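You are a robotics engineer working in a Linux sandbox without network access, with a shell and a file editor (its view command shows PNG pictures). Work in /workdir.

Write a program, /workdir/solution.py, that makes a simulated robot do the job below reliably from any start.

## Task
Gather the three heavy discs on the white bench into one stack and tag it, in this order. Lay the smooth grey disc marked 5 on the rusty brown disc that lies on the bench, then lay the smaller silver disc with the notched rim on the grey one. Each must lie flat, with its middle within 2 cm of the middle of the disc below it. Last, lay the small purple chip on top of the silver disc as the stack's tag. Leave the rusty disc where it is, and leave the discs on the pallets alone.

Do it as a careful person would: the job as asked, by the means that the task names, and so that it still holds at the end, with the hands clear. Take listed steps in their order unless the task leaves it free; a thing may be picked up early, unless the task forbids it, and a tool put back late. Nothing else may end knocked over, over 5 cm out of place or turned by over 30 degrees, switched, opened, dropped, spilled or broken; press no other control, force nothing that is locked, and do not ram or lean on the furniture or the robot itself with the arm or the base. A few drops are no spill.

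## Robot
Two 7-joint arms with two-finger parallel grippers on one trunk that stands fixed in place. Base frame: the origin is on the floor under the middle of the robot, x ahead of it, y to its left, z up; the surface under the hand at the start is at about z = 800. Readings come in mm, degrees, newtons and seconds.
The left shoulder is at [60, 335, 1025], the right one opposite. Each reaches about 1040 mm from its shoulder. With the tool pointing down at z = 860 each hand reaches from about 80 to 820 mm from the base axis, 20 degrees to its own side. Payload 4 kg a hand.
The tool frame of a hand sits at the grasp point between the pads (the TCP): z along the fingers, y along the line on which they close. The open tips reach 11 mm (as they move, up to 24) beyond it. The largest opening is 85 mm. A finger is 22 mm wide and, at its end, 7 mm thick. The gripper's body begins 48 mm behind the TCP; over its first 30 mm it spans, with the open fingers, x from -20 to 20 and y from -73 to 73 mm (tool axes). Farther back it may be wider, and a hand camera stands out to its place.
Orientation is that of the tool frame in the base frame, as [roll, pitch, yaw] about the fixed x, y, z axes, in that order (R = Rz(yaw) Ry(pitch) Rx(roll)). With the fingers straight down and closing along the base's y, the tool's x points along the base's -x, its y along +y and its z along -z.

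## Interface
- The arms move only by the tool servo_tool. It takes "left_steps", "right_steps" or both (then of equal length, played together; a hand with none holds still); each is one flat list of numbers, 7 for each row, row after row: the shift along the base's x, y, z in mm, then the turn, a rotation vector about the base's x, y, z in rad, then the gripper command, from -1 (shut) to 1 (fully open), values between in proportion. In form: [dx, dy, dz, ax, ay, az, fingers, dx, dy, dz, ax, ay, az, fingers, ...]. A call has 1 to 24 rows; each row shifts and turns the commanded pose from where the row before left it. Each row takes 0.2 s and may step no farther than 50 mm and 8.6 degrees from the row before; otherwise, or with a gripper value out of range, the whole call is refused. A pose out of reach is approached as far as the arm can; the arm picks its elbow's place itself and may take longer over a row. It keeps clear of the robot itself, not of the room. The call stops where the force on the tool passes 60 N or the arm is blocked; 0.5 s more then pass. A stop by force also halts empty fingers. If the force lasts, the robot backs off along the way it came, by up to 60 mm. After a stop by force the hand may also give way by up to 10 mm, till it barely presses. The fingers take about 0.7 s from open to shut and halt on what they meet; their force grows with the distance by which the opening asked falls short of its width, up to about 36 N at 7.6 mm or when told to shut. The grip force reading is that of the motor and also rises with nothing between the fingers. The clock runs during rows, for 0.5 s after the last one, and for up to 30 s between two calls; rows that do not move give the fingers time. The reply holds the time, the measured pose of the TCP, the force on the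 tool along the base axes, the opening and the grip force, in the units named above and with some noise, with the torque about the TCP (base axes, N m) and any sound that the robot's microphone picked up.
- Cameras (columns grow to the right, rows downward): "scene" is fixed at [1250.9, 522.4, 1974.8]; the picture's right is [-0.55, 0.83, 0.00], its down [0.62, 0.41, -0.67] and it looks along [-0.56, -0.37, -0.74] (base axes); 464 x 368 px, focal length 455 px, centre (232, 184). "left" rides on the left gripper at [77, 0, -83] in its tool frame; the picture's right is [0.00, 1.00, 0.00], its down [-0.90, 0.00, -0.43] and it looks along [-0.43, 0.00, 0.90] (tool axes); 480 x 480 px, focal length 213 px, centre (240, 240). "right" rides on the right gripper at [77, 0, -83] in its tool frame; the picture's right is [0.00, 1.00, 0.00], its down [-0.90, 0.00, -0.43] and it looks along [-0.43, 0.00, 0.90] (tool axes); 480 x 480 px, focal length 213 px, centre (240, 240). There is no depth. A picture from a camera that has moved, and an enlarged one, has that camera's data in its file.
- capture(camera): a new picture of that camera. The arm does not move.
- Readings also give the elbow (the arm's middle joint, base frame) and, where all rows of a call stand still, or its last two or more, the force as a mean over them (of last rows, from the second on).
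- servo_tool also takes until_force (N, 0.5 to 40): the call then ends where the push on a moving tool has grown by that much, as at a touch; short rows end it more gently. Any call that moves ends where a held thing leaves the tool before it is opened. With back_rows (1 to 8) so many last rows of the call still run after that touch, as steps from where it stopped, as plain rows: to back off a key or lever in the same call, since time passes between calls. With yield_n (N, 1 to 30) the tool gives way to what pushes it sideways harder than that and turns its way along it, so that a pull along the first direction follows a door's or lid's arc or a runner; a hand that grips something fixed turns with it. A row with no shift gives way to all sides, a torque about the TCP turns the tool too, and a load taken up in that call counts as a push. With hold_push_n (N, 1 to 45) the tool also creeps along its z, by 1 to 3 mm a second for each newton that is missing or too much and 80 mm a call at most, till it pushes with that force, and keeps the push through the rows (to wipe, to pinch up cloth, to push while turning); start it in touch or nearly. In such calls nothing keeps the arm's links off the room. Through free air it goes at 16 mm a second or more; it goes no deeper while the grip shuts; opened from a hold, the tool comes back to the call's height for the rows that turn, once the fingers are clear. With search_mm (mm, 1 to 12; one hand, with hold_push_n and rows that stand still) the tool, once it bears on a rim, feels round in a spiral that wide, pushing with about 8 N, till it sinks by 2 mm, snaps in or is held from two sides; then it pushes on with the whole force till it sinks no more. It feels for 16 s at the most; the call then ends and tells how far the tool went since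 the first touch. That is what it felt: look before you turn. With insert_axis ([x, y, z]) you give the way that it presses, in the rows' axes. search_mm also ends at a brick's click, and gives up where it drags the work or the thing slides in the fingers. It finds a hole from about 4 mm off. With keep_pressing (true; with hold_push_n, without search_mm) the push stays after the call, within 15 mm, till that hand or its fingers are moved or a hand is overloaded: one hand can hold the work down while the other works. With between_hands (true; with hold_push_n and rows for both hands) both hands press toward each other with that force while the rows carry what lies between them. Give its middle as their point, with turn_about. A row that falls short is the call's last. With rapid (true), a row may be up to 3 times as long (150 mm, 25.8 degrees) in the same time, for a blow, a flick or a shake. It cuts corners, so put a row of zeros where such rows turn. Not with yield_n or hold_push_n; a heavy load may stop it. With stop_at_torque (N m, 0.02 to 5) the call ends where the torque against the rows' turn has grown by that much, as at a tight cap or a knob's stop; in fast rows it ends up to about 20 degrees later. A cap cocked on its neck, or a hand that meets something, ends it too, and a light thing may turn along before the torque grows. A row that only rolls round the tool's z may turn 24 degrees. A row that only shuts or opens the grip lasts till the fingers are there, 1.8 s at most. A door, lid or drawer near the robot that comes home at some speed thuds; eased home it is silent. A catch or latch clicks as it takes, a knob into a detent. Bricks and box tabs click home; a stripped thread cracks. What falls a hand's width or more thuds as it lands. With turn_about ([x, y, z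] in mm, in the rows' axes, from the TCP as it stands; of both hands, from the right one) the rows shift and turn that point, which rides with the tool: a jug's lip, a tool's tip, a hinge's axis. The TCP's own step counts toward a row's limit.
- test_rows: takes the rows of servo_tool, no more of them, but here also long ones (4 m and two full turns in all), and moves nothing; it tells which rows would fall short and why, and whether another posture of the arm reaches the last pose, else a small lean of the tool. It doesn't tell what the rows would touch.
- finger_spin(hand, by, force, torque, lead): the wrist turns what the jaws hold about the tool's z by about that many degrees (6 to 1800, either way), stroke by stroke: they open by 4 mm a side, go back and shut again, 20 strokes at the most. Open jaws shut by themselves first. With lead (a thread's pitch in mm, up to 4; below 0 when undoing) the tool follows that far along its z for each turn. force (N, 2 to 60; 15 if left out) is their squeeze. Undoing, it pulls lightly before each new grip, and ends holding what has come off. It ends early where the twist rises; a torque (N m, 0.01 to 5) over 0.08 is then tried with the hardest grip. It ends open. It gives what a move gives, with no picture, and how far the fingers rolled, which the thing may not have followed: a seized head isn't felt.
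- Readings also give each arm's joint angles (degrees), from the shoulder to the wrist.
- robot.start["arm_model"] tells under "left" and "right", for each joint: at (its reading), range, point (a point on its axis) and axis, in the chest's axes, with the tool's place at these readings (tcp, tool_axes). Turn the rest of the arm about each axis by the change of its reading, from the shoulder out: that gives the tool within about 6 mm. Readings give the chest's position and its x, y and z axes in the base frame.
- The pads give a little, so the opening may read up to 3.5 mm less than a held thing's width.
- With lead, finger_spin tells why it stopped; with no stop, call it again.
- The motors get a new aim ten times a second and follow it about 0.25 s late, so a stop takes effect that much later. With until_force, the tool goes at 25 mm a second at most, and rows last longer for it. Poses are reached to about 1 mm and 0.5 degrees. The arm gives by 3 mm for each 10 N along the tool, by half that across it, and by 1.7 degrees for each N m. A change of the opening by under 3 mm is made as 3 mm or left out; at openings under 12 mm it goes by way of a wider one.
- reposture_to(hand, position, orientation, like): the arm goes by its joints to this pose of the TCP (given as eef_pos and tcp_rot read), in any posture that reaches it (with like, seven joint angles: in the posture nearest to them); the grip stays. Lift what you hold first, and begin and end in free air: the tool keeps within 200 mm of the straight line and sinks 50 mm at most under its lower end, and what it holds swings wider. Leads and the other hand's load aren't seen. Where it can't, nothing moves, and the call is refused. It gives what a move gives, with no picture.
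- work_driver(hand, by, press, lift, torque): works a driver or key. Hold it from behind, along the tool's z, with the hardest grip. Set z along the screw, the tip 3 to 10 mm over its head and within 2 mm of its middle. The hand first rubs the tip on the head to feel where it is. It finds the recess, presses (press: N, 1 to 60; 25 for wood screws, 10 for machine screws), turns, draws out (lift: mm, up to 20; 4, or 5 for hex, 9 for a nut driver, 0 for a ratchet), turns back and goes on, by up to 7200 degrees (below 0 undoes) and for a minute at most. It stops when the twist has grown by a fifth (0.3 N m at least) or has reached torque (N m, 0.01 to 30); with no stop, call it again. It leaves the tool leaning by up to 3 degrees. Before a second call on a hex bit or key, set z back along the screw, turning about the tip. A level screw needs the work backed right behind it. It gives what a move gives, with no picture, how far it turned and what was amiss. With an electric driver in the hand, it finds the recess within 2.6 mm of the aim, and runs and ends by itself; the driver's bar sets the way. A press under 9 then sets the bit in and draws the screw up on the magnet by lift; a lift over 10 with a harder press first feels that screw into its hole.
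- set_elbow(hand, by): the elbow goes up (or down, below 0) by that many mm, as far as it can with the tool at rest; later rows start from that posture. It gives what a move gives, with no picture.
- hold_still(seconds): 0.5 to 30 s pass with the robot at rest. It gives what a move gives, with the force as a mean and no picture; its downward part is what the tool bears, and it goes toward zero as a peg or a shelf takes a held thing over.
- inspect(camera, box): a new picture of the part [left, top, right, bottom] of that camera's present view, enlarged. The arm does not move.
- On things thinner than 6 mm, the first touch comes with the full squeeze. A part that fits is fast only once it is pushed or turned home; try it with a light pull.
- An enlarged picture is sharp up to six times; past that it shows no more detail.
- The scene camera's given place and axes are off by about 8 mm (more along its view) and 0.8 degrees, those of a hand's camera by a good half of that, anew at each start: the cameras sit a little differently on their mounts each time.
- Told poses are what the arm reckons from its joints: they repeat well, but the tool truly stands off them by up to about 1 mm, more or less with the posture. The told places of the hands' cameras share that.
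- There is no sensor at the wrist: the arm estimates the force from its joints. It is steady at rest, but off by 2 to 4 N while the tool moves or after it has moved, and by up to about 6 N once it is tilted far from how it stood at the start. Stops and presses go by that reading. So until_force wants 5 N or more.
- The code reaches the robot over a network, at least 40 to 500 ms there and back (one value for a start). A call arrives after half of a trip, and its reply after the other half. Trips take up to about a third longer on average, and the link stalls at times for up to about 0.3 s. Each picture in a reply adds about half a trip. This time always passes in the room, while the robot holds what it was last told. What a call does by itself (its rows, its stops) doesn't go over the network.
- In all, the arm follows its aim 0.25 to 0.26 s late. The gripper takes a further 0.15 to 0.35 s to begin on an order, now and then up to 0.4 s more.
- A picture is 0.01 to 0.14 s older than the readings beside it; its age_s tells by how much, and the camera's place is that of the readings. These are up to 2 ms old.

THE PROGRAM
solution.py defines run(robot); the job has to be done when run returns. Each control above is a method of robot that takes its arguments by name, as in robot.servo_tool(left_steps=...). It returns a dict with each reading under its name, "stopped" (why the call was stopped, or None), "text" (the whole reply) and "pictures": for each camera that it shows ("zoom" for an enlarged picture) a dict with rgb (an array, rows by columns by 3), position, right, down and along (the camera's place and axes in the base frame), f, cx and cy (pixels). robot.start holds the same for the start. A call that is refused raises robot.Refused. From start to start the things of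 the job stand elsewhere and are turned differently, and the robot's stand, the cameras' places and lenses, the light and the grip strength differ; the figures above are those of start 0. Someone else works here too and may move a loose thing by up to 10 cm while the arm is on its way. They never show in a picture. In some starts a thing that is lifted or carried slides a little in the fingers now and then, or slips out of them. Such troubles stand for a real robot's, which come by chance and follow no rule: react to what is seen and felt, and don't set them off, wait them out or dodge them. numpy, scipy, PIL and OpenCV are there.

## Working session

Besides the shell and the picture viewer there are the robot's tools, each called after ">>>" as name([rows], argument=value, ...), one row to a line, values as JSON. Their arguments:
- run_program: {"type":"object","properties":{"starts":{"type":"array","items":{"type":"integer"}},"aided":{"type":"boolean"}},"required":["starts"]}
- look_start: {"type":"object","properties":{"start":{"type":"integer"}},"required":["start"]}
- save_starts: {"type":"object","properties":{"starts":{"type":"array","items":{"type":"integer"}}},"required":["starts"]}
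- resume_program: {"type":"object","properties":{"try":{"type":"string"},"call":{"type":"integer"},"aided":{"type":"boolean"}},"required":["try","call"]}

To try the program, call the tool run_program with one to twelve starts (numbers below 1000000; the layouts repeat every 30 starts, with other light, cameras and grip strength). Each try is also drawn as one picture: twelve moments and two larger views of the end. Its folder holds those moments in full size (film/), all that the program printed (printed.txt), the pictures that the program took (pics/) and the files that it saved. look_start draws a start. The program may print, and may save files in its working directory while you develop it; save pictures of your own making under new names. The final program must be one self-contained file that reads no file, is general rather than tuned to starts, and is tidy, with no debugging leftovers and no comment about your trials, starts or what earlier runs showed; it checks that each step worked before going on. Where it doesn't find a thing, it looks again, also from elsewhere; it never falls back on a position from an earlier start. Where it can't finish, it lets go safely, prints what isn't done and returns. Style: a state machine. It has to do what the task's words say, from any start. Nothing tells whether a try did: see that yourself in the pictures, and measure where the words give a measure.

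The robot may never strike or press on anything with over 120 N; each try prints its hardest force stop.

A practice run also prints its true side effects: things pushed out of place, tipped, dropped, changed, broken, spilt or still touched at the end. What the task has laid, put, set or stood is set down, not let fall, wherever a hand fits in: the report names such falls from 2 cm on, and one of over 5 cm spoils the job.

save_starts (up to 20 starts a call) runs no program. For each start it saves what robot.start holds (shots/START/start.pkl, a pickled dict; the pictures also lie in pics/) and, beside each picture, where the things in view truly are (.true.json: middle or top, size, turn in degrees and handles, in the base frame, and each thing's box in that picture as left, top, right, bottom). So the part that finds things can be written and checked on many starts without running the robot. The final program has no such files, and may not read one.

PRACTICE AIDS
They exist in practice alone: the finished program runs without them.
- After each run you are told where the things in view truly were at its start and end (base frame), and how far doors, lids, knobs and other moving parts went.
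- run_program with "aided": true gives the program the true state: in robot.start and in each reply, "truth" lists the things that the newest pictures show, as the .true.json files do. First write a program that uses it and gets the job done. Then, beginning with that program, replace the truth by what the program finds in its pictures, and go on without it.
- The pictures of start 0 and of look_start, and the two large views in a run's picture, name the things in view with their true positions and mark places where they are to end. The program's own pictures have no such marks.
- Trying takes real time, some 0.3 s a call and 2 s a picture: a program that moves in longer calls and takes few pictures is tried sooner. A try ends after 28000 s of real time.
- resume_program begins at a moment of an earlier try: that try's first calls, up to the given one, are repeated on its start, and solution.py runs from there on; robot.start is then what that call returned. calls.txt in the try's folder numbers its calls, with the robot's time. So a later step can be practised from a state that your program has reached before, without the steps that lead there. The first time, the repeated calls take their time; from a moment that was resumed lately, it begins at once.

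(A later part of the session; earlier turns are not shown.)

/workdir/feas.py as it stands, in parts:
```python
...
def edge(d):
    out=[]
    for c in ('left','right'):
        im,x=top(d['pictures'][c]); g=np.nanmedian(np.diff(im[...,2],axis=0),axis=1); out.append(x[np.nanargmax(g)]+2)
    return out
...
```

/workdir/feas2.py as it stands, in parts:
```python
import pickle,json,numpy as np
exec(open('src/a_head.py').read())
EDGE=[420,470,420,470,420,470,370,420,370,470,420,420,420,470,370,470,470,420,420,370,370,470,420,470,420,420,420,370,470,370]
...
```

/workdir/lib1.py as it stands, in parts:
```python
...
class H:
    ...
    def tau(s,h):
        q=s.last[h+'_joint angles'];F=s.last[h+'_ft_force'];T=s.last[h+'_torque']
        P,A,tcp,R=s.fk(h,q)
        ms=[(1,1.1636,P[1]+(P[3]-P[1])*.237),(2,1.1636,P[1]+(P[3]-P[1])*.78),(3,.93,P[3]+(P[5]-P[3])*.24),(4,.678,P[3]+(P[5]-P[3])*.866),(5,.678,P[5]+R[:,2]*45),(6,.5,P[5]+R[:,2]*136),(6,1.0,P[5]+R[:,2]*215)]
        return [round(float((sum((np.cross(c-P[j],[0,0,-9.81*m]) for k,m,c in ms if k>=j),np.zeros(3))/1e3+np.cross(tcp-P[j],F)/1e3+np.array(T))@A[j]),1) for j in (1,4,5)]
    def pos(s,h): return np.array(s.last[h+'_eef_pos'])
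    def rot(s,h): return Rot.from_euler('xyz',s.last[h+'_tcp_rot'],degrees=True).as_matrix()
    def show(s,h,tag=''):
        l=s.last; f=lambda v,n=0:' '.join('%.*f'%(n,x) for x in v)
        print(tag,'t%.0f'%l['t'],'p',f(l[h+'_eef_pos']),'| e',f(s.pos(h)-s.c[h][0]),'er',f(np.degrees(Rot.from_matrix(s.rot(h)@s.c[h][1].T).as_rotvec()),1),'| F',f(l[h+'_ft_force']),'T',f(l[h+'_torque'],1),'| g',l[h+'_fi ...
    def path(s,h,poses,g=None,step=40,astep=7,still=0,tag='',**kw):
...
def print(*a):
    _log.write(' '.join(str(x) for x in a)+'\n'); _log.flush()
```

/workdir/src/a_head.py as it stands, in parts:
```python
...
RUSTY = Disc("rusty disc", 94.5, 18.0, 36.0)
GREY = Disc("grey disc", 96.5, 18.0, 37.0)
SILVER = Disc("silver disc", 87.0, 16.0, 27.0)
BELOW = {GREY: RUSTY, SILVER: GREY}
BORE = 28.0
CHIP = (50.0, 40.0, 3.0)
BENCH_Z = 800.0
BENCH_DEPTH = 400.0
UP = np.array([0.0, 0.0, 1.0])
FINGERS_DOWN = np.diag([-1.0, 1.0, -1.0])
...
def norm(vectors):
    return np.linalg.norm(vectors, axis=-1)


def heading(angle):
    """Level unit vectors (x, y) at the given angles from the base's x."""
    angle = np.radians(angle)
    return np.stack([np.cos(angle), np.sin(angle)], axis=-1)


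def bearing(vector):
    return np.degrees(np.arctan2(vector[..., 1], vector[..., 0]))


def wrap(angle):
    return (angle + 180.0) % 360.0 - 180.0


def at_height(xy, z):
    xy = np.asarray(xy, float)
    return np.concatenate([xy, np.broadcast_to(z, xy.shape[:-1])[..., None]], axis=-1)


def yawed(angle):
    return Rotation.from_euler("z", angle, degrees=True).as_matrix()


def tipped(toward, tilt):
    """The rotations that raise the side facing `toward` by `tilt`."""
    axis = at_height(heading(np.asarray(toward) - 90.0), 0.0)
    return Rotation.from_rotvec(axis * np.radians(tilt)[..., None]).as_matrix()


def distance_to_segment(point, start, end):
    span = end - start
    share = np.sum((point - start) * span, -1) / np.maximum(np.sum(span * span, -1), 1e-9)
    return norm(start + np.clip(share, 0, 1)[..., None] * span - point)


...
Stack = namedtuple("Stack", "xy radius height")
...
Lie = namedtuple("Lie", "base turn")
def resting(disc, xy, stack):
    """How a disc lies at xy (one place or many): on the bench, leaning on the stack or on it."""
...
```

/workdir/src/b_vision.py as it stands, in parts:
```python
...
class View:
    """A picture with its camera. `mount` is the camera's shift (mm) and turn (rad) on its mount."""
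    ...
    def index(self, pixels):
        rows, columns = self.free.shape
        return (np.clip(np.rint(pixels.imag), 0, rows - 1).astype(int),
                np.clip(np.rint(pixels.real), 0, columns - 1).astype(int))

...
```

```bash
cd /workdir; ls runs/009_start14 runs/008_start14; for d in runs/008_start14 runs/008_start44; do echo == $d; (cat $d/log.txt 2>/dev/null || cat $d/printed.txt) | cut -c1-190 | head -48; done
```

```text
runs/008_start14:
calls.txt
film
film.png
pics
printed.txt
solution.py

runs/009_start14:
calls.txt
film
film.png
log.txt
pics
printed.txt
solution.py
== runs/008_start14
 t2 p 430 401 1080 | e 0 1 -0 er -0.1 -0.1 -0.1 | F -1 -3 0 T 0.3 -0.2 0.1 | g 85.3 0.0 q -56 17 -60 89 15 82 175 tau [9.6, -0.6, 0.2] 
above t4 p 462 -79 866 | e -1 1 0 er -0.1 0.1 0.0 | F -1 -0 -0 T 0.1 -0.3 -0.1 | g 85.3 0.0 q 1 45 -52 95 40 61 114 tau [17.6, -0.1, 0.1] 
down t6 p 462 -80 817 | e -0 0 0 er 0.0 0.1 0.0 | F -1 0 0 T 0.0 -0.2 0.2 | g 85.3 0.0 q 3 49 -49 98 44 54 111 tau [18.1, -0.0, -0.0] 
shut t8 p 461 -82 818 | e -1 -2 1 er -0.4 0.1 -0.3 | F -2 -5 2 T 0.1 -0.0 -0.2 | g 70.8 25.4 q 3 49 -48 98 44 55 111 tau [17.7, -0.2, 1.6] 
     in hand [ -0.9 -60.2   9. ] disc tilt 0.1 tool tilt 0.4 800.0 818.0
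drag t10 p 468 -102 817 | e -4 9 0 er 0.2 0.3 -0.0 | F -6 13 1 T -0.4 -0.1 -0.3 | g 70.8 25.8 q -1 48 -49 99 44 54 114 tau [19.0, -2.8, -2.6] 
     in hand [ -1.8 -61.8   7.7] disc tilt 0.4 tool tilt 0.4 800.0 819.0
raise0 t11 p 469 -107 817 | e -3 4 -4 er -1.3 0.2 0.0 | F -2 8 -10 T -0.7 -0.1 -0.2 | g 70.8 26.0 q -2 48 -49 100 44 53 114 tau [22.4, -1.1, -1.4] 
raise4 t12 p 468 -111 824 | e -4 2 -8 er -1.2 0.2 0.2 | F -1 5 -19 T -0.6 -0.2 -0.2 | g 71.3 26.3 q -6 48 -52 102 43 50 117 tau [24.6, -0.3, -0.0] 
raise8 t14 p 469 -115 839 | e -3 0 -5 er -0.9 0.5 0.2 | F -1 3 -22 T -0.2 -0.1 -0.4 | g 70.8 26.3 q -12 47 -56 103 40 49 121 tau [24.8, 0.0, 0.9] 
raise13 t15 p 469 -119 853 | e -3 -0 -4 er -0.6 0.4 0.2 | F -1 4 -20 T -0.3 -0.1 -0.3 | g 70.8 26.1 q -19 47 -60 104 38 46 125 tau [22.5, 0.4, 1.2] 
     in hand [ -1.1 -60.    9.6] disc tilt 14.2 tool tilt 14.4 797.0 862.0
hold t31 p 469 -119 853 | e -3 -0 -4 er -0.6 0.5 0.2 | F -1 4 -20 T -0.3 -0.1 -0.3 | g 70.8 25.8 q -19 47 -60 104 38 46 125 tau [22.5, 0.4, 1.3] 
     in hand [ -0.9 -60.8   9.4] disc tilt 14.2 tool tilt 14.4 797.0 862.0
swing45 t35 p 576 -163 853 | e -2 0 -4 er -0.6 1.3 -0.4 | F -4 0 -23 T -0.2 0.3 -0.4 | g 70.8 25.7 q -12 44 -42 95 34 41 92 tau [30.2, -0.7, 3.7] 
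     in hand [ -1.7 -60.1  12.2] disc tilt 12.0 tool tilt 13.7 798.0 856.0
swing0 t38 p 617 -225 858 | e -6 45 2 er 0.2 0.0 17.1 | F -0 0 0 T 0.1 -0.0 0.0 | g 20.3 0.2 q -10 41 -32 94 31 38 72 tau [19.5, -0.2, 0.8] stopped in row 11 (right hand): the held thing lef
     in hand [  7.4 -65.1  33.8] disc tilt 0.1 tool tilt 15.0 800.0 818.0
out t41 p 638 -270 857 | e 0 -0 -0 er 0.1 0.2 0.2 | F 1 0 0 T -0.1 0.2 -0.0 | g 0.0 19.2 q -8 41 -25 91 29 39 61 tau [20.1, -0.3, 0.6] 
     in hand [ 36.5 -84.9  27. ] disc tilt 0.1 tool tilt 14.8 800.0 818.0
out t43 p 653 -270 857 | e -0 -0 0 er 0.1 0.2 0.2 | F 0 -1 0 T 0.1 0.0 0.0 | g 0.0 18.9 q -8 43 -25 87 29 41 62 tau [20.7, -0.1, 0.7] 
     in hand [ 36.3 -98.9  23.4] disc tilt 0.1 tool tilt 14.8 800.0 818.0
out t44 p 668 -270 857 | e 0 -0 -0 er 0.1 0.2 0.2 | F 0 -1 -1 T -0.0 -0.1 -0.0 | g 0.0 19.0 q -8 44 -25 84 29 43 63 tau [21.8, -0.1, 0.7] 
     in hand [  36.7 -113.8   19.3] disc tilt 0.1 tool tilt 14.8 800.0 818.0
lower6 t46 p 673 -270 838 | e 0 0 -0 er 0.0 0.0 -0.0 | F -0 0 1 T 0.1 -0.1 0.1 | g 0.0 18.8 q -7 50 -26 75 26 53 66 tau [22.3, -0.1, 0.3] 
     in hand [  36.  -113.2   12.9] disc tilt 0.1 tool tilt 8.0 800.0 818.0
lower0 t48 p 676 -271 824 | e 0 -1 2 er 0.1 -0.2 -0.0 | F -1 -2 3 T 0.2 0.1 0.2 | g 0.0 18.8 q -6 55 -26 66 24 62 69 tau [22.6, 0.2, 0.5] 
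     in hand [  36.6 -113.2   10.2] disc tilt 0.1 tool tilt 2.2 800.0 818.0
 t49 p 676 -270 823 | e 1 -0 7 er 0.0 -0.3 -0.0 | F -2 -1 10 T 0.1 0.0 0.0 | g 0.0 18.9 q -6 56 -26 63 24 65 70 tau [19.1, -0.0, 0.7] 
 t52 p 677 -271 825 | e 2 -1 9 er 0.2 -0.2 0.3 | F 1 -2 2 T 0.2 -0.1 0.0 | g 85.3 0.0 q -6 56 -26 62 24 66 71 tau [22.9, 0.4, -0.3] 
 t53 p 675 -270 896 | e -0 -0 -0 er 0.1 -0.1 0.2 | F -1 -2 0 T 0.3 -0.0 -0.1 | g 85.3 0.0 q -6 52 -27 58 22 75 72 tau [24.2, 0.2, 0.3] 
.
== runs/008_start44
 t2 p 430 399 1080 | e 0 -1 -0 er -0.1 -0.1 -0.1 | F 1 0 -1 T 0.2 0.1 0.1 | g 85.1 0.1 q -55 17 -59 89 14 82 176 tau [10.2, 0.3, -0.1] 
above t5 p 462 -80 866 | e -0 -0 -0 er -0.0 -0.1 0.0 | F 0 -0 0 T -0.0 0.1 0.1 | g 85.1 0.0 q -0 46 -56 95 43 62 112 tau [17.5, 0.1, 0.0] 
down t6 p 462 -81 816 | e 0 -1 -0 er 0.1 -0.1 0.0 | F 1 1 1 T 0.1 0.2 0.2 | g 85.1 0.2 q 1 51 -53 98 48 56 108 tau [17.9, 0.0, -0.4] 
shut t8 p 462 -81 817 | e -0 -1 1 er -0.3 -0.1 -0.5 | F -2 -3 3 T 1.4 0.2 0.5 | g 70.3 42.9 q 1 51 -53 98 48 57 108 tau [17.6, -0.4, -0.1] 
     in hand [ -0.8 -60.9   8.4] disc tilt 0.4 tool tilt 0.3 800.0 819.0
drag t10 p 468 -102 817 | e -4 9 1 er -0.0 -0.0 0.1 | F -6 14 5 T 0.5 0.4 0.5 | g 70.3 42.6 q -2 50 -53 99 48 56 111 tau [17.5, -2.7, -3.7] 
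     in hand [ -0.7 -61.6   8.2] disc tilt 0.4 tool tilt 0.0 800.0 819.0
raise0 t11 p 469 -108 817 | e -3 4 -4 er -1.8 -0.2 -0.0 | F -4 12 -8 T -2.2 -0.2 -0.2 | g 70.3 42.7 q -3 50 -53 100 48 56 111 tau [21.3, -1.3, -1.0] 
raise4 t12 p 469 -112 826 | e -3 1 -7 er -2.3 -0.2 0.1 | F -1 5 -16 T -1.1 0.1 -0.1 | g 70.7 42.2 q -7 49 -55 101 47 53 113 tau [23.5, -0.4, 0.1] 
raise8 t13 p 470 -114 836 | e -2 1 -7 er -2.4 0.0 -0.1 | F -1 7 -15 T -1.4 -0.0 -0.2 | g 70.7 42.5 q -12 49 -58 102 45 51 116 tau [22.1, -0.2, 0.4] 
raise13 t14 p 470 -118 850 | e -2 1 -7 er -2.1 -0.0 0.1 | F 0 5 -16 T -1.3 0.1 -0.1 | g 70.7 42.5 q -18 49 -62 104 43 49 120 tau [21.0, 0.4, 1.3] 
     in hand [ -0.2 -61.1   7.6] disc tilt 14.2 tool tilt 12.9 797.0 862.0
hold t30 p 470 -118 850 | e -2 1 -7 er -2.2 -0.0 0.1 | F -0 5 -15 T -1.3 0.1 -0.1 | g 70.7 42.5 q -18 49 -62 104 43 49 120 tau [20.9, 0.5, 1.5] 
     in hand [ -0.1 -61.    7.7] disc tilt 13.8 tool tilt 12.8 797.0 861.0
swing45 t34 p 577 -163 849 | e -1 1 -8 er -1.8 1.9 -0.3 | F 1 5 -13 T -1.3 1.1 -0.1 | g 70.7 43.0 q -13 46 -46 94 38 44 88 tau [25.8, -0.6, 2.0] 
     in hand [ -1.1 -61.2   9.2] disc tilt 12.9 tool tilt 12.4 797.0 858.0
swing0 t38 p 622 -270 849 | e -1 0 -8 er -0.1 2.3 -0.4 | F 2 4 -15 T -0.4 1.2 -0.2 | g 71.0 42.6 q -11 42 -29 92 33 42 57 tau [28.7, -1.4, 1.3] 
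     in hand [ -1.8 -60.4   9.7] disc tilt 11.4 tool tilt 12.7 798.0 854.0
out t39 p 633 -271 847 | e -5 -1 -10 er -0.2 2.3 -0.3 | F -5 1 -24 T -0.0 0.3 -0.1 | g 71.0 42.6 q -11 43 -29 90 33 43 57 tau [34.8, -1.7, 3.2] 
     in hand [ -1.1 -61.5   8.5] disc tilt 11.1 tool tilt 12.7 798.0 853.0
out t40 p 648 -272 849 | e -5 -2 -8 er -0.3 2.0 -0.1 | F -5 -0 -22 T -0.0 0.5 0.1 | g 71.0 42.8 q -10 44 -29 87 33 44 59 tau [34.9, -1.5, 3.6] 
     in hand [ -1.  -60.7  10.3] disc tilt 10.8 tool tilt 13.0 798.0 852.0
out t42 p 662 -272 848 | e -6 -2 -8 er -0.3 1.9 -0.2 | F -6 1 -21 T -0.2 0.6 -0.1 | g 71.0 42.9 q -10 46 -29 84 33 45 60 tau [35.3, -1.6, 3.8] 
     in hand [ -1.2 -60.9   9.8] disc tilt 10.5 tool tilt 13.1 798.0 851.0
lower6 t44 p 668 -271 828 | e -5 -1 -10 er -0.2 2.9 0.2 | F -4 -1 -17 T -0.1 0.8 0.1 | g 71.0 42.9 q -9 53 -30 72 30 57 65 tau [34.9, -0.7, 2.7] 
     in hand [ -1.8 -60.3  10.4] disc tilt 1.8 tool tilt 5.1 800.0 824.0
lower0 t45 p 673 -271 825 | e -2 -1 3 er 0.0 -0.7 0.2 | F -10 -1 -10 T 0.1 -1.0 -0.0 | g 70.7 42.9 q -8 55 -30 67 29 62 67 tau [30.9, -0.7, 2.5] 
     in hand [ -1.1 -61.1  12.7] disc tilt 0.1 tool tilt 2.7 800.0 818.0
 t46 p 674 -271 824 | e -2 -1 8 er -0.1 -1.2 0.2 | F -13 -2 -2 T 0.1 -0.8 0.0 | g 70.7 43.1 q -8 56 -30 65 28 64 68 tau [27.3, -0.7, 3.3] 
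 t49 p 674 -271 825 | e -2 -1 8 er -0.2 -1.0 0.2 | F 0 1 0 T -0.2 0.1 0.0 | g 85.1 0.0 q -8 56 -30 64 28 65 68 tau [24.0, -0.2, -0.0] 
 t51 p 676 -270 896 | e 0 -0 -1 er -0.1 -0.0 0.2 | F 1 1 1 T -0.1 0.2 0.1 | g 85.1 0.0 q -7 53 -32 57 26 76 70 tau [23.7, -0.1, -0.2] 
.
```

```bash
cd /workdir; cat > src/c_arm.py <<'E'


# ---------------------------------------------------------------- arms

Pose = namedtuple("Pose", "xyz turn")

UPPER_ARM, FOREARM, WRIST_TO_TCP = 421.0, 314.0, 310.0
SWIVEL = 70.0
OPEN = 85.0


class Setback(Exception):
    """A step did not come out as it should."""


def shifted(pose, by):
    return Pose(pose.xyz + by, pose.turn)


def backed_off(pose, by):
    return shifted(pose, -by * pose.turn[:, 2])


def tip_reach(gap):
    """How far the finger tips reach beyond the TCP at an opening."""
    return np.interp(gap, [0.0, 40.0, 61.5, 70.5, 85.0], [23.7, 22.0, 18.2, 15.9, 10.8])


class Arm:
    """One arm with its gripper and camera. `aim` is the commanded pose, `pose` the measured one."""

    def __init__(self, robot, side):
        self.robot, self.side = robot, side
        self.outward = 1.0 if side == "left" else -1.0
        self.shoulder = np.array([60.0, 335.0 * self.outward, 1025.0])
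        self.rest = Pose(np.array([440.0, 480.0 * self.outward, 1100.0]),
                         yawed(25.0 * self.outward) @ FINGERS_DOWN)
        self.mount = np.zeros(6)
        self.fingers = 1.0
        self.gripping = False
        self.note(robot.start)

    def note(self, reply):
        self.pose = Pose(np.array(reply[self.side + "_eef_pos"]),
                         Rotation.from_euler("xyz", reply[self.side + "_tcp_rot"], degrees=True).as_matrix())
        self.force = np.array(reply[self.side + "_ft_force"])
        self.elbow = np.array(reply[self.side + "_elbow"])
        self.gap = reply[self.side + "_finger_gap"]
        if reply["stopped"] or not self.gripping:
            self.aim = self.pose
        return reply["stopped"]

    def look(self):
        return View(self.robot.capture(camera=self.side)["pictures"][self.side], self.mount)

    def play(self, rows, **options):
        steps = [float(value) for row in rows for value in (*row, self.fingers)]
        return self.note(self.robot.servo_tool(**{self.side + "_steps": steps}, **options))

    def coordinates(self, pose):
        """A pose as position, yaw (unwound as the last joint allows) and lean, to interpolate."""
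        yaw = wrap(bearing(pose.turn[:, 1]) - 90.0 - 100.0 * self.outward) + 100.0 * self.outward
        lean = Rotation.from_matrix(pose.turn @ (yawed(yaw) @ FINGERS_DOWN).T).as_rotvec(degrees=True)
        return np.array([*pose.xyz, yaw, *lean])

    def move(self, *poses, stride=45.0, **options):
        """Go through the poses, `stride` mm a row. Returns why the move was stopped, or None."""
        rows = []
        for pose in poses:
            start, end = self.coordinates(self.aim), self.coordinates(pose)
            span = end - start
            count = int(max(norm(span[:3]), 5.5 * (abs(span[3]) + norm(span[4:]))) / stride) + 1
            for values in np.linspace(start, end, count + 1)[1:]:
                lean = Rotation.from_rotvec(values[4:], degrees=True).as_matrix()
                step = Pose(values[:3], lean @ yawed(values[3]) @ FINGERS_DOWN)
                turn = Rotation.from_matrix(step.turn @ self.aim.turn.T).as_rotvec()
                rows.append([*(step.xyz - self.aim.xyz), *turn])
                self.aim = step
        rows.append(np.zeros(6))
        for first in range(0, len(rows), 24):
            stopped = self.play(rows[first:first + 24], **options)
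            if stopped:
                return stopped
        return None

    def travel(self, pose):
        """Go to a pose through free air, and be sure to have arrived."""
        level = max(self.pose.xyz[2], pose.xyz[2])
        low = min(self.pose.xyz[2], pose.xyz[2])
        for _ in range(2):
            self.move(pose)
            if norm(self.pose.xyz - pose.xyz) < 6.0:
                return
        raise Setback(f"the {self.side} hand did not get where it was sent")

    def set_fingers(self, gap):
        self.fingers = 2.0 * gap / OPEN - 1.0
        self.play(np.zeros((3, 6)))
        self.gripping = gap == 0.0

    def unfold(self):
        """Take the resting pose with the elbow outward, whatever the posture at the start."""
        angles = Rotation.from_matrix(self.rest.turn).as_euler("xyz", degrees=True)
        self.note(self.robot.reposture_to(hand=self.side, position=self.rest.xyz.tolist(),
                                          orientation=angles.tolist(), like=[-75, 18, -65, 88, 16, 83, 158]))

    def elbow_for(self, pose):
        """Wrist and elbow (from the shoulder) for tool poses, with the elbow swung outward."""
        wrist = pose.xyz - WRIST_TO_TCP * pose.turn[..., 2] - self.shoulder
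        length = norm(wrist)[..., None]
        along = wrist / length
        aside = np.cross(UP, along) / norm(np.cross(UP, along))[..., None]
        cosine = np.clip((UPPER_ARM ** 2 + length ** 2 - FOREARM ** 2) / (2 * UPPER_ARM * length), -1, 1)
        up, out = heading(SWIVEL)
        bend = up * np.cross(along, aside) + out * self.outward * aside
        return wrist, UPPER_ARM * (cosine * along + np.sqrt(1 - cosine ** 2) * bend)

    def swing_elbow_out(self):
        """With the elbow out to the side, the shoulder has more strength to spare."""
        for _ in range(4):
            drop = self.shoulder[2] + self.elbow_for(self.pose)[1][2] - self.elbow[2]
            if drop > -12.0:
                break
            self.note(self.robot.set_elbow(hand=self.side, by=float(drop)))

    def strain(self, pose, pull=np.zeros(3)):
        """The shoulder's torque (N m) at tool poses where the hand exerts `pull`; inf out of reach."""
        wrist, elbow = self.elbow_for(pose)
        weights = np.cross(1.98 * elbow + 2.99 * wrist + 313.0 * pose.turn[..., 2], -9.81 * UP)
        axis = np.cross(UP, elbow)
        torque = np.sum((weights - np.cross(pose.xyz - self.shoulder, pull)) * axis, -1) / norm(axis)
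        within = (norm(wrist) < UPPER_ARM + FOREARM - 15.0) & (norm(wrist[..., :2]) > 200.0)
        return np.where(within, torque / 1000.0, np.inf)

    def tool_turn(self, closing, lean, places):
        """Fingers down, closing along a heading and leaning to its left, turned as the wrist allows."""
        twist = self.outward * wrap(closing - 90.0 - bearing(places[..., :2] - self.shoulder[:2]))
        slack = (twist.flat[0] - wrap(twist - twist.flat[0]).max() * 0 + wrap(twist - twist.flat[0]).min() + 5.0) % 360.0
        flip = 180.0 * (slack >= 180.0)
        return tipped(closing + 90.0, np.array(lean)) @ yawed(closing - 90.0 + flip) @ FINGERS_DOWN
E
```

```text
(no output)
```

```bash
cd /workdir; python3 - <<'E'
s=open('src/c_arm.py').read()
i=s.index('    def tool_turn(')
s=s[:i]+'''    def tool_turn(self, closing, lean, places):
        """Fingers down, closing along a heading and leaning to its left, as the wrist allows at places."""
        azimuth = np.max(self.outward * bearing(places[..., :2] - self.shoulder[:2]))
        twist = (self.outward * (closing - 90.0) - azimuth + 5.0) % 360.0
        return tipped(closing + 90.0, lean) @ yawed(closing - 90.0 + 180.0 * (twist >= 180.0)) @ FINGERS_DOWN
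'''
s=s.replace('''        level = max(self.pose.xyz[2], pose.xyz[2])
        low = min(self.pose.xyz[2], pose.xyz[2])
''','')
open('src/c_arm.py','w').write(s)
s=open('src/a_head.py').read()
s=s.replace('''BELOW = {GREY: RUSTY, SILVER: GREY}
''','''ORDER = (RUSTY, GREY, SILVER)
''').replace("Rotation.from_rotvec(axis * np.radians(tilt)[..., None])","Rotation.from_rotvec(axis * np.radians(np.asarray(tilt, float))[..., None])")
open('src/a_head.py','w').write(s)
E
cat > src/d_plan.py <<'E'


# ---------------------------------------------------------------- planning

FRICTION = 0.4
HOVER = 95.0
OVERLAP = 28.0
FINGER_WIDTH = 22.0
BORE_FLAT = np.sqrt(BORE ** 2 - (FINGER_WIDTH / 2) ** 2)
EASY_STRAIN, MOST_STRAIN = 29.0, 35.5

# The lies that a disc is taken through, and the force (N) that the hand exerts on it at each.
Course = namedtuple("Course", "lies pulls")

# A grip, how many lies of a course it can go through, and how ill it suits that course.
Plan = namedtuple("Plan", "grip count cost")


def grip_radius(disc):
    return (disc.radius + BORE_FLAT) / 2


def wall(disc):
    return disc.radius - BORE_FLAT


class Grip:
    """A pinch of a disc's wall on the side with a given heading, with the tips over its underside."""

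    def __init__(self, arm, disc, side, lean, lies):
        self.arm, self.disc, self.side = arm, disc, side
        middle = grip_radius(disc) * heading(side)
        self.turn = arm.tool_turn(side, lean, lies.base[:, :2] + middle)
        along = self.turn[:, 2]
        tips = 1.5 + 7.0 * norm(lies.turn[0, :2, 2]) + FINGER_WIDTH / 2 * norm(along[:2])
        contact = (tips + disc.height) / 2
        self.offset = at_height(middle, contact) - along * (tip_reach(wall(disc)) + (contact - tips) / along[2])

    def pose(self, lie):
        return Pose(lie.base + lie.turn @ self.offset, lie.turn @ self.turn)

    def disc_middle(self):
        return (self.arm.pose.xyz - self.arm.pose.turn @ self.turn.T @ self.offset)[:2]

    def holds(self):
        return abs(self.arm.gap - wall(self.disc)) < 5.0


def finger_room(other):
    """How far a disc's rim must stay from another thing for an open finger to fit between."""
    return 16.0 + 0.45 * max(other.height, 18.0)


def flat(places, height):
    return Lie(at_height(places, BENCH_Z + height), np.tile(np.eye(3), (len(places), 1, 1)))


def drag_course(disc, path, height):
    """Slide a disc flat along a path."""
    lengths = np.concatenate([[0.0], np.cumsum(norm(np.diff(path, axis=0)))])
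    stations = np.linspace(0.0, lengths[-1], int(lengths[-1] / 15.0) + 2)
    places = np.column_stack([np.interp(stations, lengths, path[:, k]) for k in range(2)])
    way = heading(bearing(np.gradient(places, axis=0)))
    return Course(flat(places, height), at_height(FRICTION * disc.weight * way, 0.0))


RAISED = 4


def lean_course(disc, xy, stack):
    """Raise the disc's leading edge (the first RAISED lies), then pull it over the stack's rim."""
    toward = bearing(stack.xy - xy)
    way = heading(toward)
    tilt = np.arcsin((stack.height + 14.0) / (2 * disc.radius))
    travel = norm(stack.xy - xy) - stack.radius + OVERLAP - disc.radius * (2 * np.cos(tilt) - 1)
    tilts = np.concatenate([np.linspace(0.0, tilt, RAISED), np.full(4, tilt)])
    travels = np.concatenate([np.zeros(RAISED), np.linspace(0.25, 1.0, 4) * travel])
    places = xy + (travels - disc.radius * (1 - np.cos(tilts)))[:, None] * way
    lies = Lie(at_height(places, BENCH_Z + disc.radius * np.sin(tilts)),
               tipped(np.full(len(tilts), toward), np.degrees(tilts)))
    lift = disc.weight * disc.radius / (disc.radius + grip_radius(disc))
    return Course(lies, at_height(FRICTION * (disc.weight - lift) * (travels > 0)[:, None] * way, lift))


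def slide_course(disc, xy, stack):
    """Lift the trailing edge of a leaning disc until it is level, then push it to the middle."""
    level = drag_course(disc, np.array([xy, stack.xy]), stack.height)
    overhang = np.maximum(norm(level.lies.base[:, :2] - stack.xy) - stack.radius, 0.0)
    lifts = disc.weight * overhang / (overhang + grip_radius(disc)) + 3.0
    pulls = level.pulls * (1 - lifts / disc.weight)[:, None] + lifts[:, None] * UP
    pulls[0, :2] = 0.0
    start = resting(disc, xy, stack)
    return Course(Lie(np.vstack([start.base, level.lies.base]), np.vstack([start.turn[None], level.lies.turn])),
                  np.vstack([pulls[0], pulls]))


def choose_grip(arms, disc, course, sides, others=()):
    """The plan that takes the disc farthest along the course with the least effort, or None."""
    plans = []
    for side in sides:
        finger = course.lies.base[:, :2] + (disc.radius + 12.0) * heading(side)
        free = np.ones(len(finger), bool)
        for other in others:
            free &= norm(finger - other.xy) > other.radius + finger_room(other) - 7.0
        askew = course.pulls[:, :2] @ np.column_stack([heading(side), heading(side + 90.0)]) / 15.0
        for arm, lean in product(arms, (0.0, -12.0, 12.0, -24.0, 24.0)):
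            grip = Grip(arm, disc, side, lean, course.lies)
            poses = grip.pose(course.lies)
            strain = arm.strain(poses, course.pulls)
            hover = arm.strain(shifted(poses, -HOVER * poses.turn[:, :, 2]))
            count = np.argmin(np.append(free & (strain < MOST_STRAIN) & np.isfinite(hover), False))
            if count > 1:
                cost = (0.7 * max(strain[:count].max() - EASY_STRAIN, 0.0) + 0.06 * abs(lean)
                        + 4.0 * np.max(askew[:count, 1] ** 2) - 0.3 * askew[:count, 0].mean()
                        + 8.0 * (1 - count / len(free)) + 1.0 * (count < len(free)))
                plans.append(Plan(grip, count, cost))
    return min(plans, key=lambda plan: plan.cost, default=None)


def routes(disc, start, goals, others, edge):
    """The shortest paths for a disc over the bench to each goal: (length, path) or None."""
    keep_off = [other.radius + disc.radius + 14.0 for other in others]
    corners = [other.xy + (distance + 4.0) * heading(np.arange(0.0, 360.0, 15.0))
               for other, distance in zip(others, keep_off)]
    nodes = np.vstack([start, goals, *corners])
    usable = (nodes[:, 0] > edge + 45.0) & (nodes[:, 0] < edge + BENCH_DEPTH - 30.0)
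    joined = np.ones((len(nodes), len(nodes)), bool)
    for other, distance in zip(others, keep_off):
        usable &= norm(nodes - other.xy) >= distance
        least = np.full(len(nodes), distance)
        least[0] = min(distance, norm(start - other.xy)) - 0.5
        joined &= distance_to_segment(other.xy, nodes[:, None], nodes[None]) >= least[:, None]
    lengths, before = dijkstra((norm(nodes[:, None] - nodes[None]) + 1.0) * (joined & usable),
                               indices=0, return_predecessors=True)
    found = []
    for goal in range(1, len(goals) + 1):
        path = [goal]
        while path[0] > 0:
            path.insert(0, before[path[0]])
        found.append((lengths[goal], nodes[path]) if path[0] == 0 else None)
    return found


def plan_lean(arms, disc, xy, stack, others, edge, margin=0.0):
    """The plan to lean the disc on the stack from xy, or None if the place doesn't allow it."""
    toward = bearing(stack.xy - xy)
    gap = norm(stack.xy - xy) - stack.radius - disc.radius
    heel = xy - disc.radius * heading(toward)
    if (not finger_room(stack) - 2.0 < gap < finger_room(stack) + 22.0
            or heel[0] < edge + 8.0 + margin or xy[0] < edge + 35.0 + margin
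            or any(distance_to_segment(other.xy, xy, stack.xy) < other.radius + disc.radius + 5.0 + margin
                   for other in others)):
        return None
    course = lean_course(disc, xy, stack)
    plan = choose_grip(arms, disc, course, [toward])
    leaning = course.lies.base[-1, :2]
    after = plan_slide(arms, disc, leaning, stack, others)
    if plan is None or plan.count < len(course.pulls) or after is None:
        return None
    return plan._replace(cost=plan.cost + 0.3 * after.cost)


def plan_slide(arms, disc, xy, stack, others):
    """The plan to slide a leaning disc at least so far that it stays on the stack, or None."""
    course = slide_course(disc, xy, stack)
    plan = choose_grip(arms, disc, course, [bearing(xy - stack.xy)], others)
    if plan is None or norm(course.lies.base[plan.count - 1, :2] - stack.xy) > stack.radius - 25.0:
        return None
    return plan


def plan_staging(arms, disc, xy, stack, others, edge):
    """The best place beside the stack to lean the disc from: (cost, path to it), or None."""
    spots = stack.xy + (stack.radius + disc.radius + finger_room(stack) + 4.0) * heading(np.arange(0.0, 360.0, 4.0))
    options = []
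    for spot, route in zip(spots, routes(disc, xy, spots, [stack, *others], edge)):
        plan = route and plan_lean(arms, disc, spot, stack, others, edge, margin=8.0)
        if plan:
            options.append((plan.cost + route[0] / 250.0, route[1]))
    return min(options, key=lambda option: option[0], default=None)


# How the chip is taken: the arm, the width between the pads, and the tool's turn at both ends.
ChipPlan = namedtuple("ChipPlan", "arm width closing lean spot turn cost")


def pinch_pose(xy, z, turn, gap):
    """The pose at which the lowest corner of the finger tips stands at (xy, z)."""
    along = turn[:, 2]
    sideways = np.cross(UP, turn[:, 1])
    corner = tip_reach(gap) * along + FINGER_WIDTH / 2 * turn[:, 0] * -np.sign(turn[2, 0])
    low_side = 0.4 * (corner - tip_reach(gap) * along) @ sideways * sideways
    return Pose(at_height(xy, z) + low_side - tip_reach(gap) * along - (corner - tip_reach(gap) * along)[2] * UP, turn)


def plan_chip(arms, chip, stack):
    """How to take the chip and lay it on the ring of the stack's top, or None."""
    plans = []
    for arm, (width, offset), lean in product(arms, ((CHIP[1], 90.0), (CHIP[0], 0.0)), (0.0, -9.0, 9.0, -18.0, 18.0)):
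        closing = chip.yaw + offset
        pick = pinch_pose(chip.xy, chip.z, arm.tool_turn(closing, lean, chip.xy), width)
        fingers = chip.xy + np.outer([-1, 1], (width / 2 + 20.0) * heading(closing))
        cramped = max(stack.radius + 30.0 - norm(fingers - stack.xy).min(), 0.0)
        for around, twist in product((0.0, -35.0, 35.0), np.arange(-90.0, 91.0, 30.0)):
            spot = stack.xy + 45.0 * heading(bearing(chip.xy - stack.xy) + around)
            turn = yawed(twist) @ pick.turn
            lay = pinch_pose(spot, BENCH_Z + stack.height, turn, width)
            strain = max(arm.strain(backed_off(pose, by)) for pose in (pick, lay) for by in (0.0, HOVER))
            if strain < MOST_STRAIN and np.allclose(turn, arm.tool_turn(closing + twist, lean, spot)):
                cost = abs(lean) + 0.1 * width + 0.02 * (abs(around) + abs(twist)) + cramped + 0.1 * strain
                plans.append(ChipPlan(arm, width, closing, lean, spot, turn, cost))
    return min(plans, key=lambda plan: plan.cost, default=None)
E
cat > tp.py <<'E'
import pickle,json,time,sys
exec(''.join(open(f'src/{f}.py').read() for f in ('a_head','b_vision','c_arm','d_plan')))
EDGE=[420,470,420,470,420,470,370,420,370,470,420,420,420,470,370,470,470,420,420,370,370,470,420,470,420,420,420,370,470,370]
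class Rb: start=pickle.load(open('shots/0/start.pkl','rb'))
arms=[Arm(Rb,'left'),Arm(Rb,'right')]
def desc(p,c):
    g=p.grip; lean=np.degrees(np.arccos(-g.turn[2,2]))
    return '%s s%.0f l%.0f %d/%d t%.1f'%(g.arm.side[0],g.side,lean,p.count,len(c.pulls),g.arm.strain(g.pose(c.lies),c.pulls)[:p.count].max())
Chip=namedtuple('Chip','xy z yaw')
for s in (map(int,sys.argv[1:]) if sys.argv[1:] else range(30)):
    T={t['name']:t for t in json.load(open(f'shots/{s}/pics/000_scene.true.json'))['things']}
    P={k:np.array(v['centre'][:2]) for k,v in T.items()}; E=EDGE[s]; t0=time.time()
    chip=Stack(P['plastic chip'],32.,3.)
    for disc,xy,stack,others in ((GREY,P['steel disc'],Stack(P['rusty disc'],94.5,18.),[chip,Stack(P['turned disc'],87.,16.)]),(SILVER,P['turned disc'],Stack(P['rusty disc'],96.5,36.),[chip])):
        out=[s,disc.name[:4]]
        for k in range(8):
            d=norm(xy-stack.xy)
            if d<6: break
            if d<stack.radius:
                c=drag_course(disc,np.array([xy,stack.xy]),stack.height); p=choose_grip(arms,disc,c,np.arange(0,360,15.)); n='CEN'
            elif d<stack.radius+disc.radius-4:
                c=slide_course(disc,xy,stack); p=plan_slide(arms,disc,xy,stack,others); n='SL'
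            else:
                here=plan_lean(arms,disc,xy,stack,others,E); st=plan_staging(arms,disc,xy,stack,others,E)
                if here and (not st or here.cost<st[0]+.7): p=here; c=lean_course(disc,xy,stack); n='LEAN'
                elif st: c=drag_course(disc,st[1],0); p=choose_grip(arms,disc,c,np.arange(0,360,15.),[stack,*others]); n='DR'
                else: p=None;n='stage'
            if not p: out.append(n+' NONE'); break
            out.append('| '+n+' '+desc(p,c)); xy=c.lies.base[p.count-1,:2]
        print(*out)
    cp=plan_chip(arms,Chip(P['plastic chip'],800.,T['plastic chip']['yaw']),Stack(P['rusty disc'],87.,52.))
    print('      chip',cp and (cp.arm.side,cp.width,cp.lean,round(cp.cost,1)),'%.1fs'%(time.time()-t0))
E
python3 tp.py
```

```text
0 grey | DR r s150 l0 16/16 t18.9 | LEAN r s60 l0 8/8 t31.3 | SL r s-120 l0 13/13 t27.2
0 silv | DR r s105 l0 25/25 t20.7 | LEAN r s76 l0 8/8 t29.0 | SL r s-104 l0 13/13 t27.0
      chip ('left', 40.0, 0.0, np.float64(6.2)) 2.5s
1 grey | DR l s105 l0 10/10 t23.5 | LEAN l s36 l24 8/8 t31.8 | SL l s-144 l24 13/13 t27.4
1 silv | DR r s270 l0 41/49 t28.4 | DR l s90 l0 9/9 t21.1 | LEAN l s-32 l0 8/8 t28.9 | SL l s148 l0 13/13 t28.6
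      chip ('left', 40.0, 0.0, np.float64(8.0)) 3.1s
2 grey | DR r s165 l0 16/16 t19.8 | LEAN r s76 l0 8/8 t30.7 | SL r s-104 l0 13/13 t26.6
2 silv | DR r s105 l0 24/24 t20.3 | LEAN r s88 l0 8/8 t28.6 | SL r s-92 l0 13/13 t26.9
      chip ('left', 40.0, 9.0, np.float64(15.7)) 3.6s
3 grey | DR l s105 l0 13/13 t25.0 | LEAN l s56 l24 8/8 t30.4 | SL l s-124 l24 13/13 t29.6
3 silv | DR r s105 l0 27/27 t23.5 | LEAN l s56 l24 8/8 t27.6 | SL l s-124 l12 13/13 t29.7
      chip ('left', 40.0, 0.0, np.float64(6.6)) 2.1s
4 grey | DR r s135 l0 15/15 t20.4 | LEAN l s56 l24 8/8 t28.8 | SL l s-124 l24 13/13 t28.5
4 silv | DR r s90 l0 33/33 t22.3 | LEAN l s56 l12 8/8 t28.5 | SL l s-124 l12 13/13 t28.6
      chip ('left', 40.0, 0.0, np.float64(6.8)) 2.0s
5 grey | DR r s120 lnan 11/11 t20.6 | LEAN l s52 l24 8/8 t32.6 | SL l s-128 l24 13/13 t31.6
5 silv | DR r s90 l0 29/29 t23.5 | LEAN l s52 l24 8/8 t29.5 | SL l s-128 l24 13/13 t29.3
      chip ('left', 40.0, 0.0, np.float64(6.4)) 2.0s
6 grey | DR l s135 l0 6/6 t18.5 | LEAN l s72 l12 8/8 t29.0 | SL r s-108 l0 13/13 t27.2
6 silv | DR r s105 l0 22/22 t20.2 | LEAN r s84 l0 8/8 t28.6 | SL r s-96 l0 13/13 t26.9
      chip ('left', 40.0, 0.0, np.float64(6.1)) 3.0s
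7 grey | DR l s120 l0 10/10 t23.7 | LEAN r s76 l0 8/8 t29.6 | SL r s-104 l0 13/13 t25.8
7 silv | DR r s75 l0 25/25 t21.5 | LEAN r s92 l0 8/8 t28.5 | SL r s-88 l0 13/13 t27.0
      chip ('left', 40.0, 0.0, np.float64(6.0)) 3.6s
8 grey | DR l s150 l0 11/11 t22.2 | LEAN r s64 l0 8/8 t29.9 | SL r s-116 l0 13/13 t26.3
8 silv | DR r s105 l0 27/27 t20.3 | LEAN r s88 l0 8/8 t28.6 | SL r s-92 l0 13/13 t27.0
      chip ('left', 40.0, 0.0, np.float64(6.5)) 3.6s
9 grey | DR r s165 l0 15/15 t23.4 | LEAN l s56 l24 8/8 t33.2 | SL r s-124 l12 13/13 t32.6
9 silv | DR r s120 lnan 28/28 t23.4 | LEAN l s52 l24 8/8 t29.3 | SL l s-128 l24 13/13 t29.2
      chip ('left', 40.0, 0.0, np.float64(6.4)) 3.0s
10 grey | DR l s105 l0 9/9 t23.0 | LEAN r s68 l0 8/8 t31.9 | SL r s-112 l0 13/13 t27.5
10 silv | DR r s90 l0 30/30 t20.5 | LEAN r s76 l0 8/8 t28.6 | SL r s-104 l0 13/13 t27.2
      chip ('left', 40.0, 0.0, np.float64(6.3)) 3.6s
11 grey | DR l s150 l0 12/12 t22.3 | LEAN l s76 l24 8/8 t28.9 | SL r s-104 l0 13/13 t27.6
11 silv | DR r s105 l0 23/23 t20.1 | LEAN r s80 l0 8/8 t28.5 | SL r s-100 l0 13/13 t27.2
      chip ('left', 40.0, 0.0, np.float64(6.3)) 4.0s
12 grey | DR r s135 l0 13/13 t17.6 | LEAN r s60 l0 8/8 t33.5 | SL r s-120 l0 13/13 t28.9
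12 silv | DR r s105 l0 31/31 t19.4 | LEAN r s60 l0 8/8 t28.9 | SL r s-120 l0 13/13 t28.5
      chip ('left', 40.0, -9.0, np.float64(15.7)) 2.6s
13 grey | DR l s135 l0 8/8 t22.0 | LEAN l s80 l24 8/8 t31.4 | SL r s-100 l12 13/13 t29.1
13 silv | DR r s105 l0 26/26 t21.0 | LEAN r s80 l12 8/8 t29.1 | SL r s-100 l0 13/13 t28.6
      chip ('left', 40.0, 0.0, np.float64(5.9)) 4.5s
14 grey | DR l s105 l0 6/6 t20.3 | LEAN r s60 l0 8/8 t30.7 | SL r s-120 l0 13/13 t27.0
14 silv | DR r s105 l0 27/27 t20.3 | LEAN r s84 l0 8/8 t28.9 | SL r s-96 l0 13/13 t27.1
      chip ('left', 40.0, 0.0, np.float64(6.0)) 3.2s
15 grey | DR l s150 l0 8/8 t23.3 | LEAN r s76 l0 8/8 t33.2 | SL r s-104 l0 13/13 t29.0
15 silv | DR r s105 l0 22/22 t19.7 | LEAN r s76 l0 8/8 t29.2 | SL r s-104 l0 13/13 t27.7
      chip ('left', 40.0, -9.0, np.float64(15.7)) 3.0s
16 grey | DR r s135 l0 12/12 t21.1 | LEAN l s40 l24 8/8 t35.5 | SL l s-140 l24 13/13 t32.4
16 silv | DR r s105 l0 29/29 t23.4 | LEAN l s36 l24 8/8 t30.9 | SL l s-144 l24 13/13 t28.6
      chip ('left', 40.0, 9.0, np.float64(16.2)) 2.8s
17 grey | DR l s120 l0 5/5 t19.2 | LEAN l s68 l12 8/8 t29.6 | SL r s-112 l0 13/13 t29.3
17 silv | DR r s105 l0 27/27 t20.4 | LEAN r s68 l0 8/8 t29.3 | SL r s-112 l0 13/13 t28.8
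      chip ('left', 40.0, 0.0, np.float64(5.9)) 4.8s
18 grey | DR r s150 l0 13/13 t18.5 | LEAN l s56 l24 8/8 t30.9 | SL r s-124 l0 13/13 t28.9
18 silv | DR r s105 l0 29/29 t19.3 | LEAN r s60 l0 8/8 t28.8 | SL r s-120 l0 13/13 t28.4
      chip ('left', 40.0, 0.0, np.float64(6.7)) 2.6s
19 grey | DR l s150 l0 14/14 t22.6 | LEAN l s48 l12 8/8 t29.0 | SL l s-132 l12 13/13 t27.5
19 silv | DR r s90 l0 28/28 t21.9 | LEAN l s48 l0 8/8 t28.9 | SL l s-132 l0 13/13 t28.1
      chip ('left', 40.0, 0.0, np.float64(6.1)) 2.4s
20 grey | DR l s165 l0 15/15 t21.4 | LEAN l s80 l0 8/8 t28.4 | SL r s-100 l0 13/13 t27.4
20 silv | DR r s105 l0 25/25 t21.0 | LEAN l s88 l0 8/8 t28.9 | SL r s-92 l0 13/13 t27.1
      chip ('left', 40.0, 0.0, np.float64(6.3)) 3.8s
21 grey | DR r s165 l0 13/13 t22.8 | LEAN l s68 l24 8/8 t30.2 | SL l s-112 l24 13/13 t30.8
21 silv | DR r s105 l0 29/29 t22.8 | LEAN l s68 l12 8/8 t30.0 | SL l s-112 l24 13/13 t28.7
      chip ('left', 40.0, 0.0, np.float64(6.1)) 4.9s
22 grey | DR r s150 l0 12/12 t17.7 | LEAN r s64 l0 8/8 t32.1 | SL r s-116 l0 13/13 t27.7
22 silv | DR r s105 l0 25/25 t19.6 | LEAN r s72 l0 8/8 t28.8 | SL r s-108 l0 13/13 t27.4
      chip ('left', 40.0, 0.0, np.float64(6.1)) 2.3s
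23 grey | DR l s120 l0 11/11 t24.8 | LEAN l s60 l24 8/8 t32.0 | SL r s-120 l12 13/13 t32.1
23 silv | DR r s90 l0 31/31 t23.1 | LEAN l s60 l24 8/8 t29.3 | SL l s-120 l24 13/13 t29.7
      chip ('left', 40.0, 0.0, np.float64(6.6)) 2.7s
24 grey | DR r s165 l0 15/15 t19.3 | LEAN r s64 l0 8/8 t31.7 | SL r s-116 l0 13/13 t27.4
24 silv | DR r s105 l0 25/25 t20.3 | LEAN r s76 l0 8/8 t28.9 | SL r s-104 l0 13/13 t27.1
      chip ('left', 50.0, 0.0, np.float64(7.1)) 3.1s
25 grey | DR l s180 l0 14/14 t24.5 | LEAN r s72 l0 8/8 t31.0 | SL r s-108 l0 13/13 t26.7
25 silv | DR r s105 l0 24/24 t19.8 | LEAN r s84 l0 8/8 t28.6 | SL r s-96 l0 13/13 t26.7
      chip ('left', 40.0, 0.0, np.float64(6.5)) 4.8s
26 grey | DR r s165 l0 15/15 t19.7 | LEAN r s76 l0 8/8 t31.3 | SL r s-104 l0 13/13 t27.0
26 silv | DR r s105 l0 29/29 t19.9 | LEAN r s84 l0 8/8 t28.5 | SL r s-96 l0 13/13 t26.6
      chip ('left', 40.0, 0.0, np.float64(5.9)) 4.4s
27 grey | DR l s105 l0 11/11 t21.3 | LEAN l s44 l12 8/8 t29.4 | SL l s-136 l12 13/13 t27.5
27 silv | DR r s105 l0 32/32 t20.7 | LEAN l s44 l0 8/8 t29.2 | SL l s-136 l0 13/13 t28.1
      chip ('left', 40.0, 0.0, np.float64(6.1)) 3.0s
28 grey | DR r s150 l0 17/17 t23.7 | LEAN l s60 l24 8/8 t30.8 | SL l s-120 l24 13/13 t30.7
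28 silv | DR r s105 l0 26/26 t22.3 | LEAN l s60 l24 8/8 t28.2 | SL l s-120 l24 13/13 t28.5
      chip ('left', 40.0, 0.0, np.float64(6.3)) 2.2s
29 grey | DR l s150 l0 14/14 t22.7 | LEAN r s72 l0 8/8 t29.7 | SL r s-108 l0 13/13 t26.0
29 silv | DR r s75 l0 28/28 t21.0 | LEAN r s88 l0 8/8 t27.7 | SL r s-92 l0 13/13 t25.8
      chip ('left', 40.0, 0.0, np.float64(6.1)) 5.3s/workdir/tp.py:7: RuntimeWarning: invalid value encountered in arccos
  g=p.grip; lean=np.degrees(np.arccos(-g.turn[2,2]))
```

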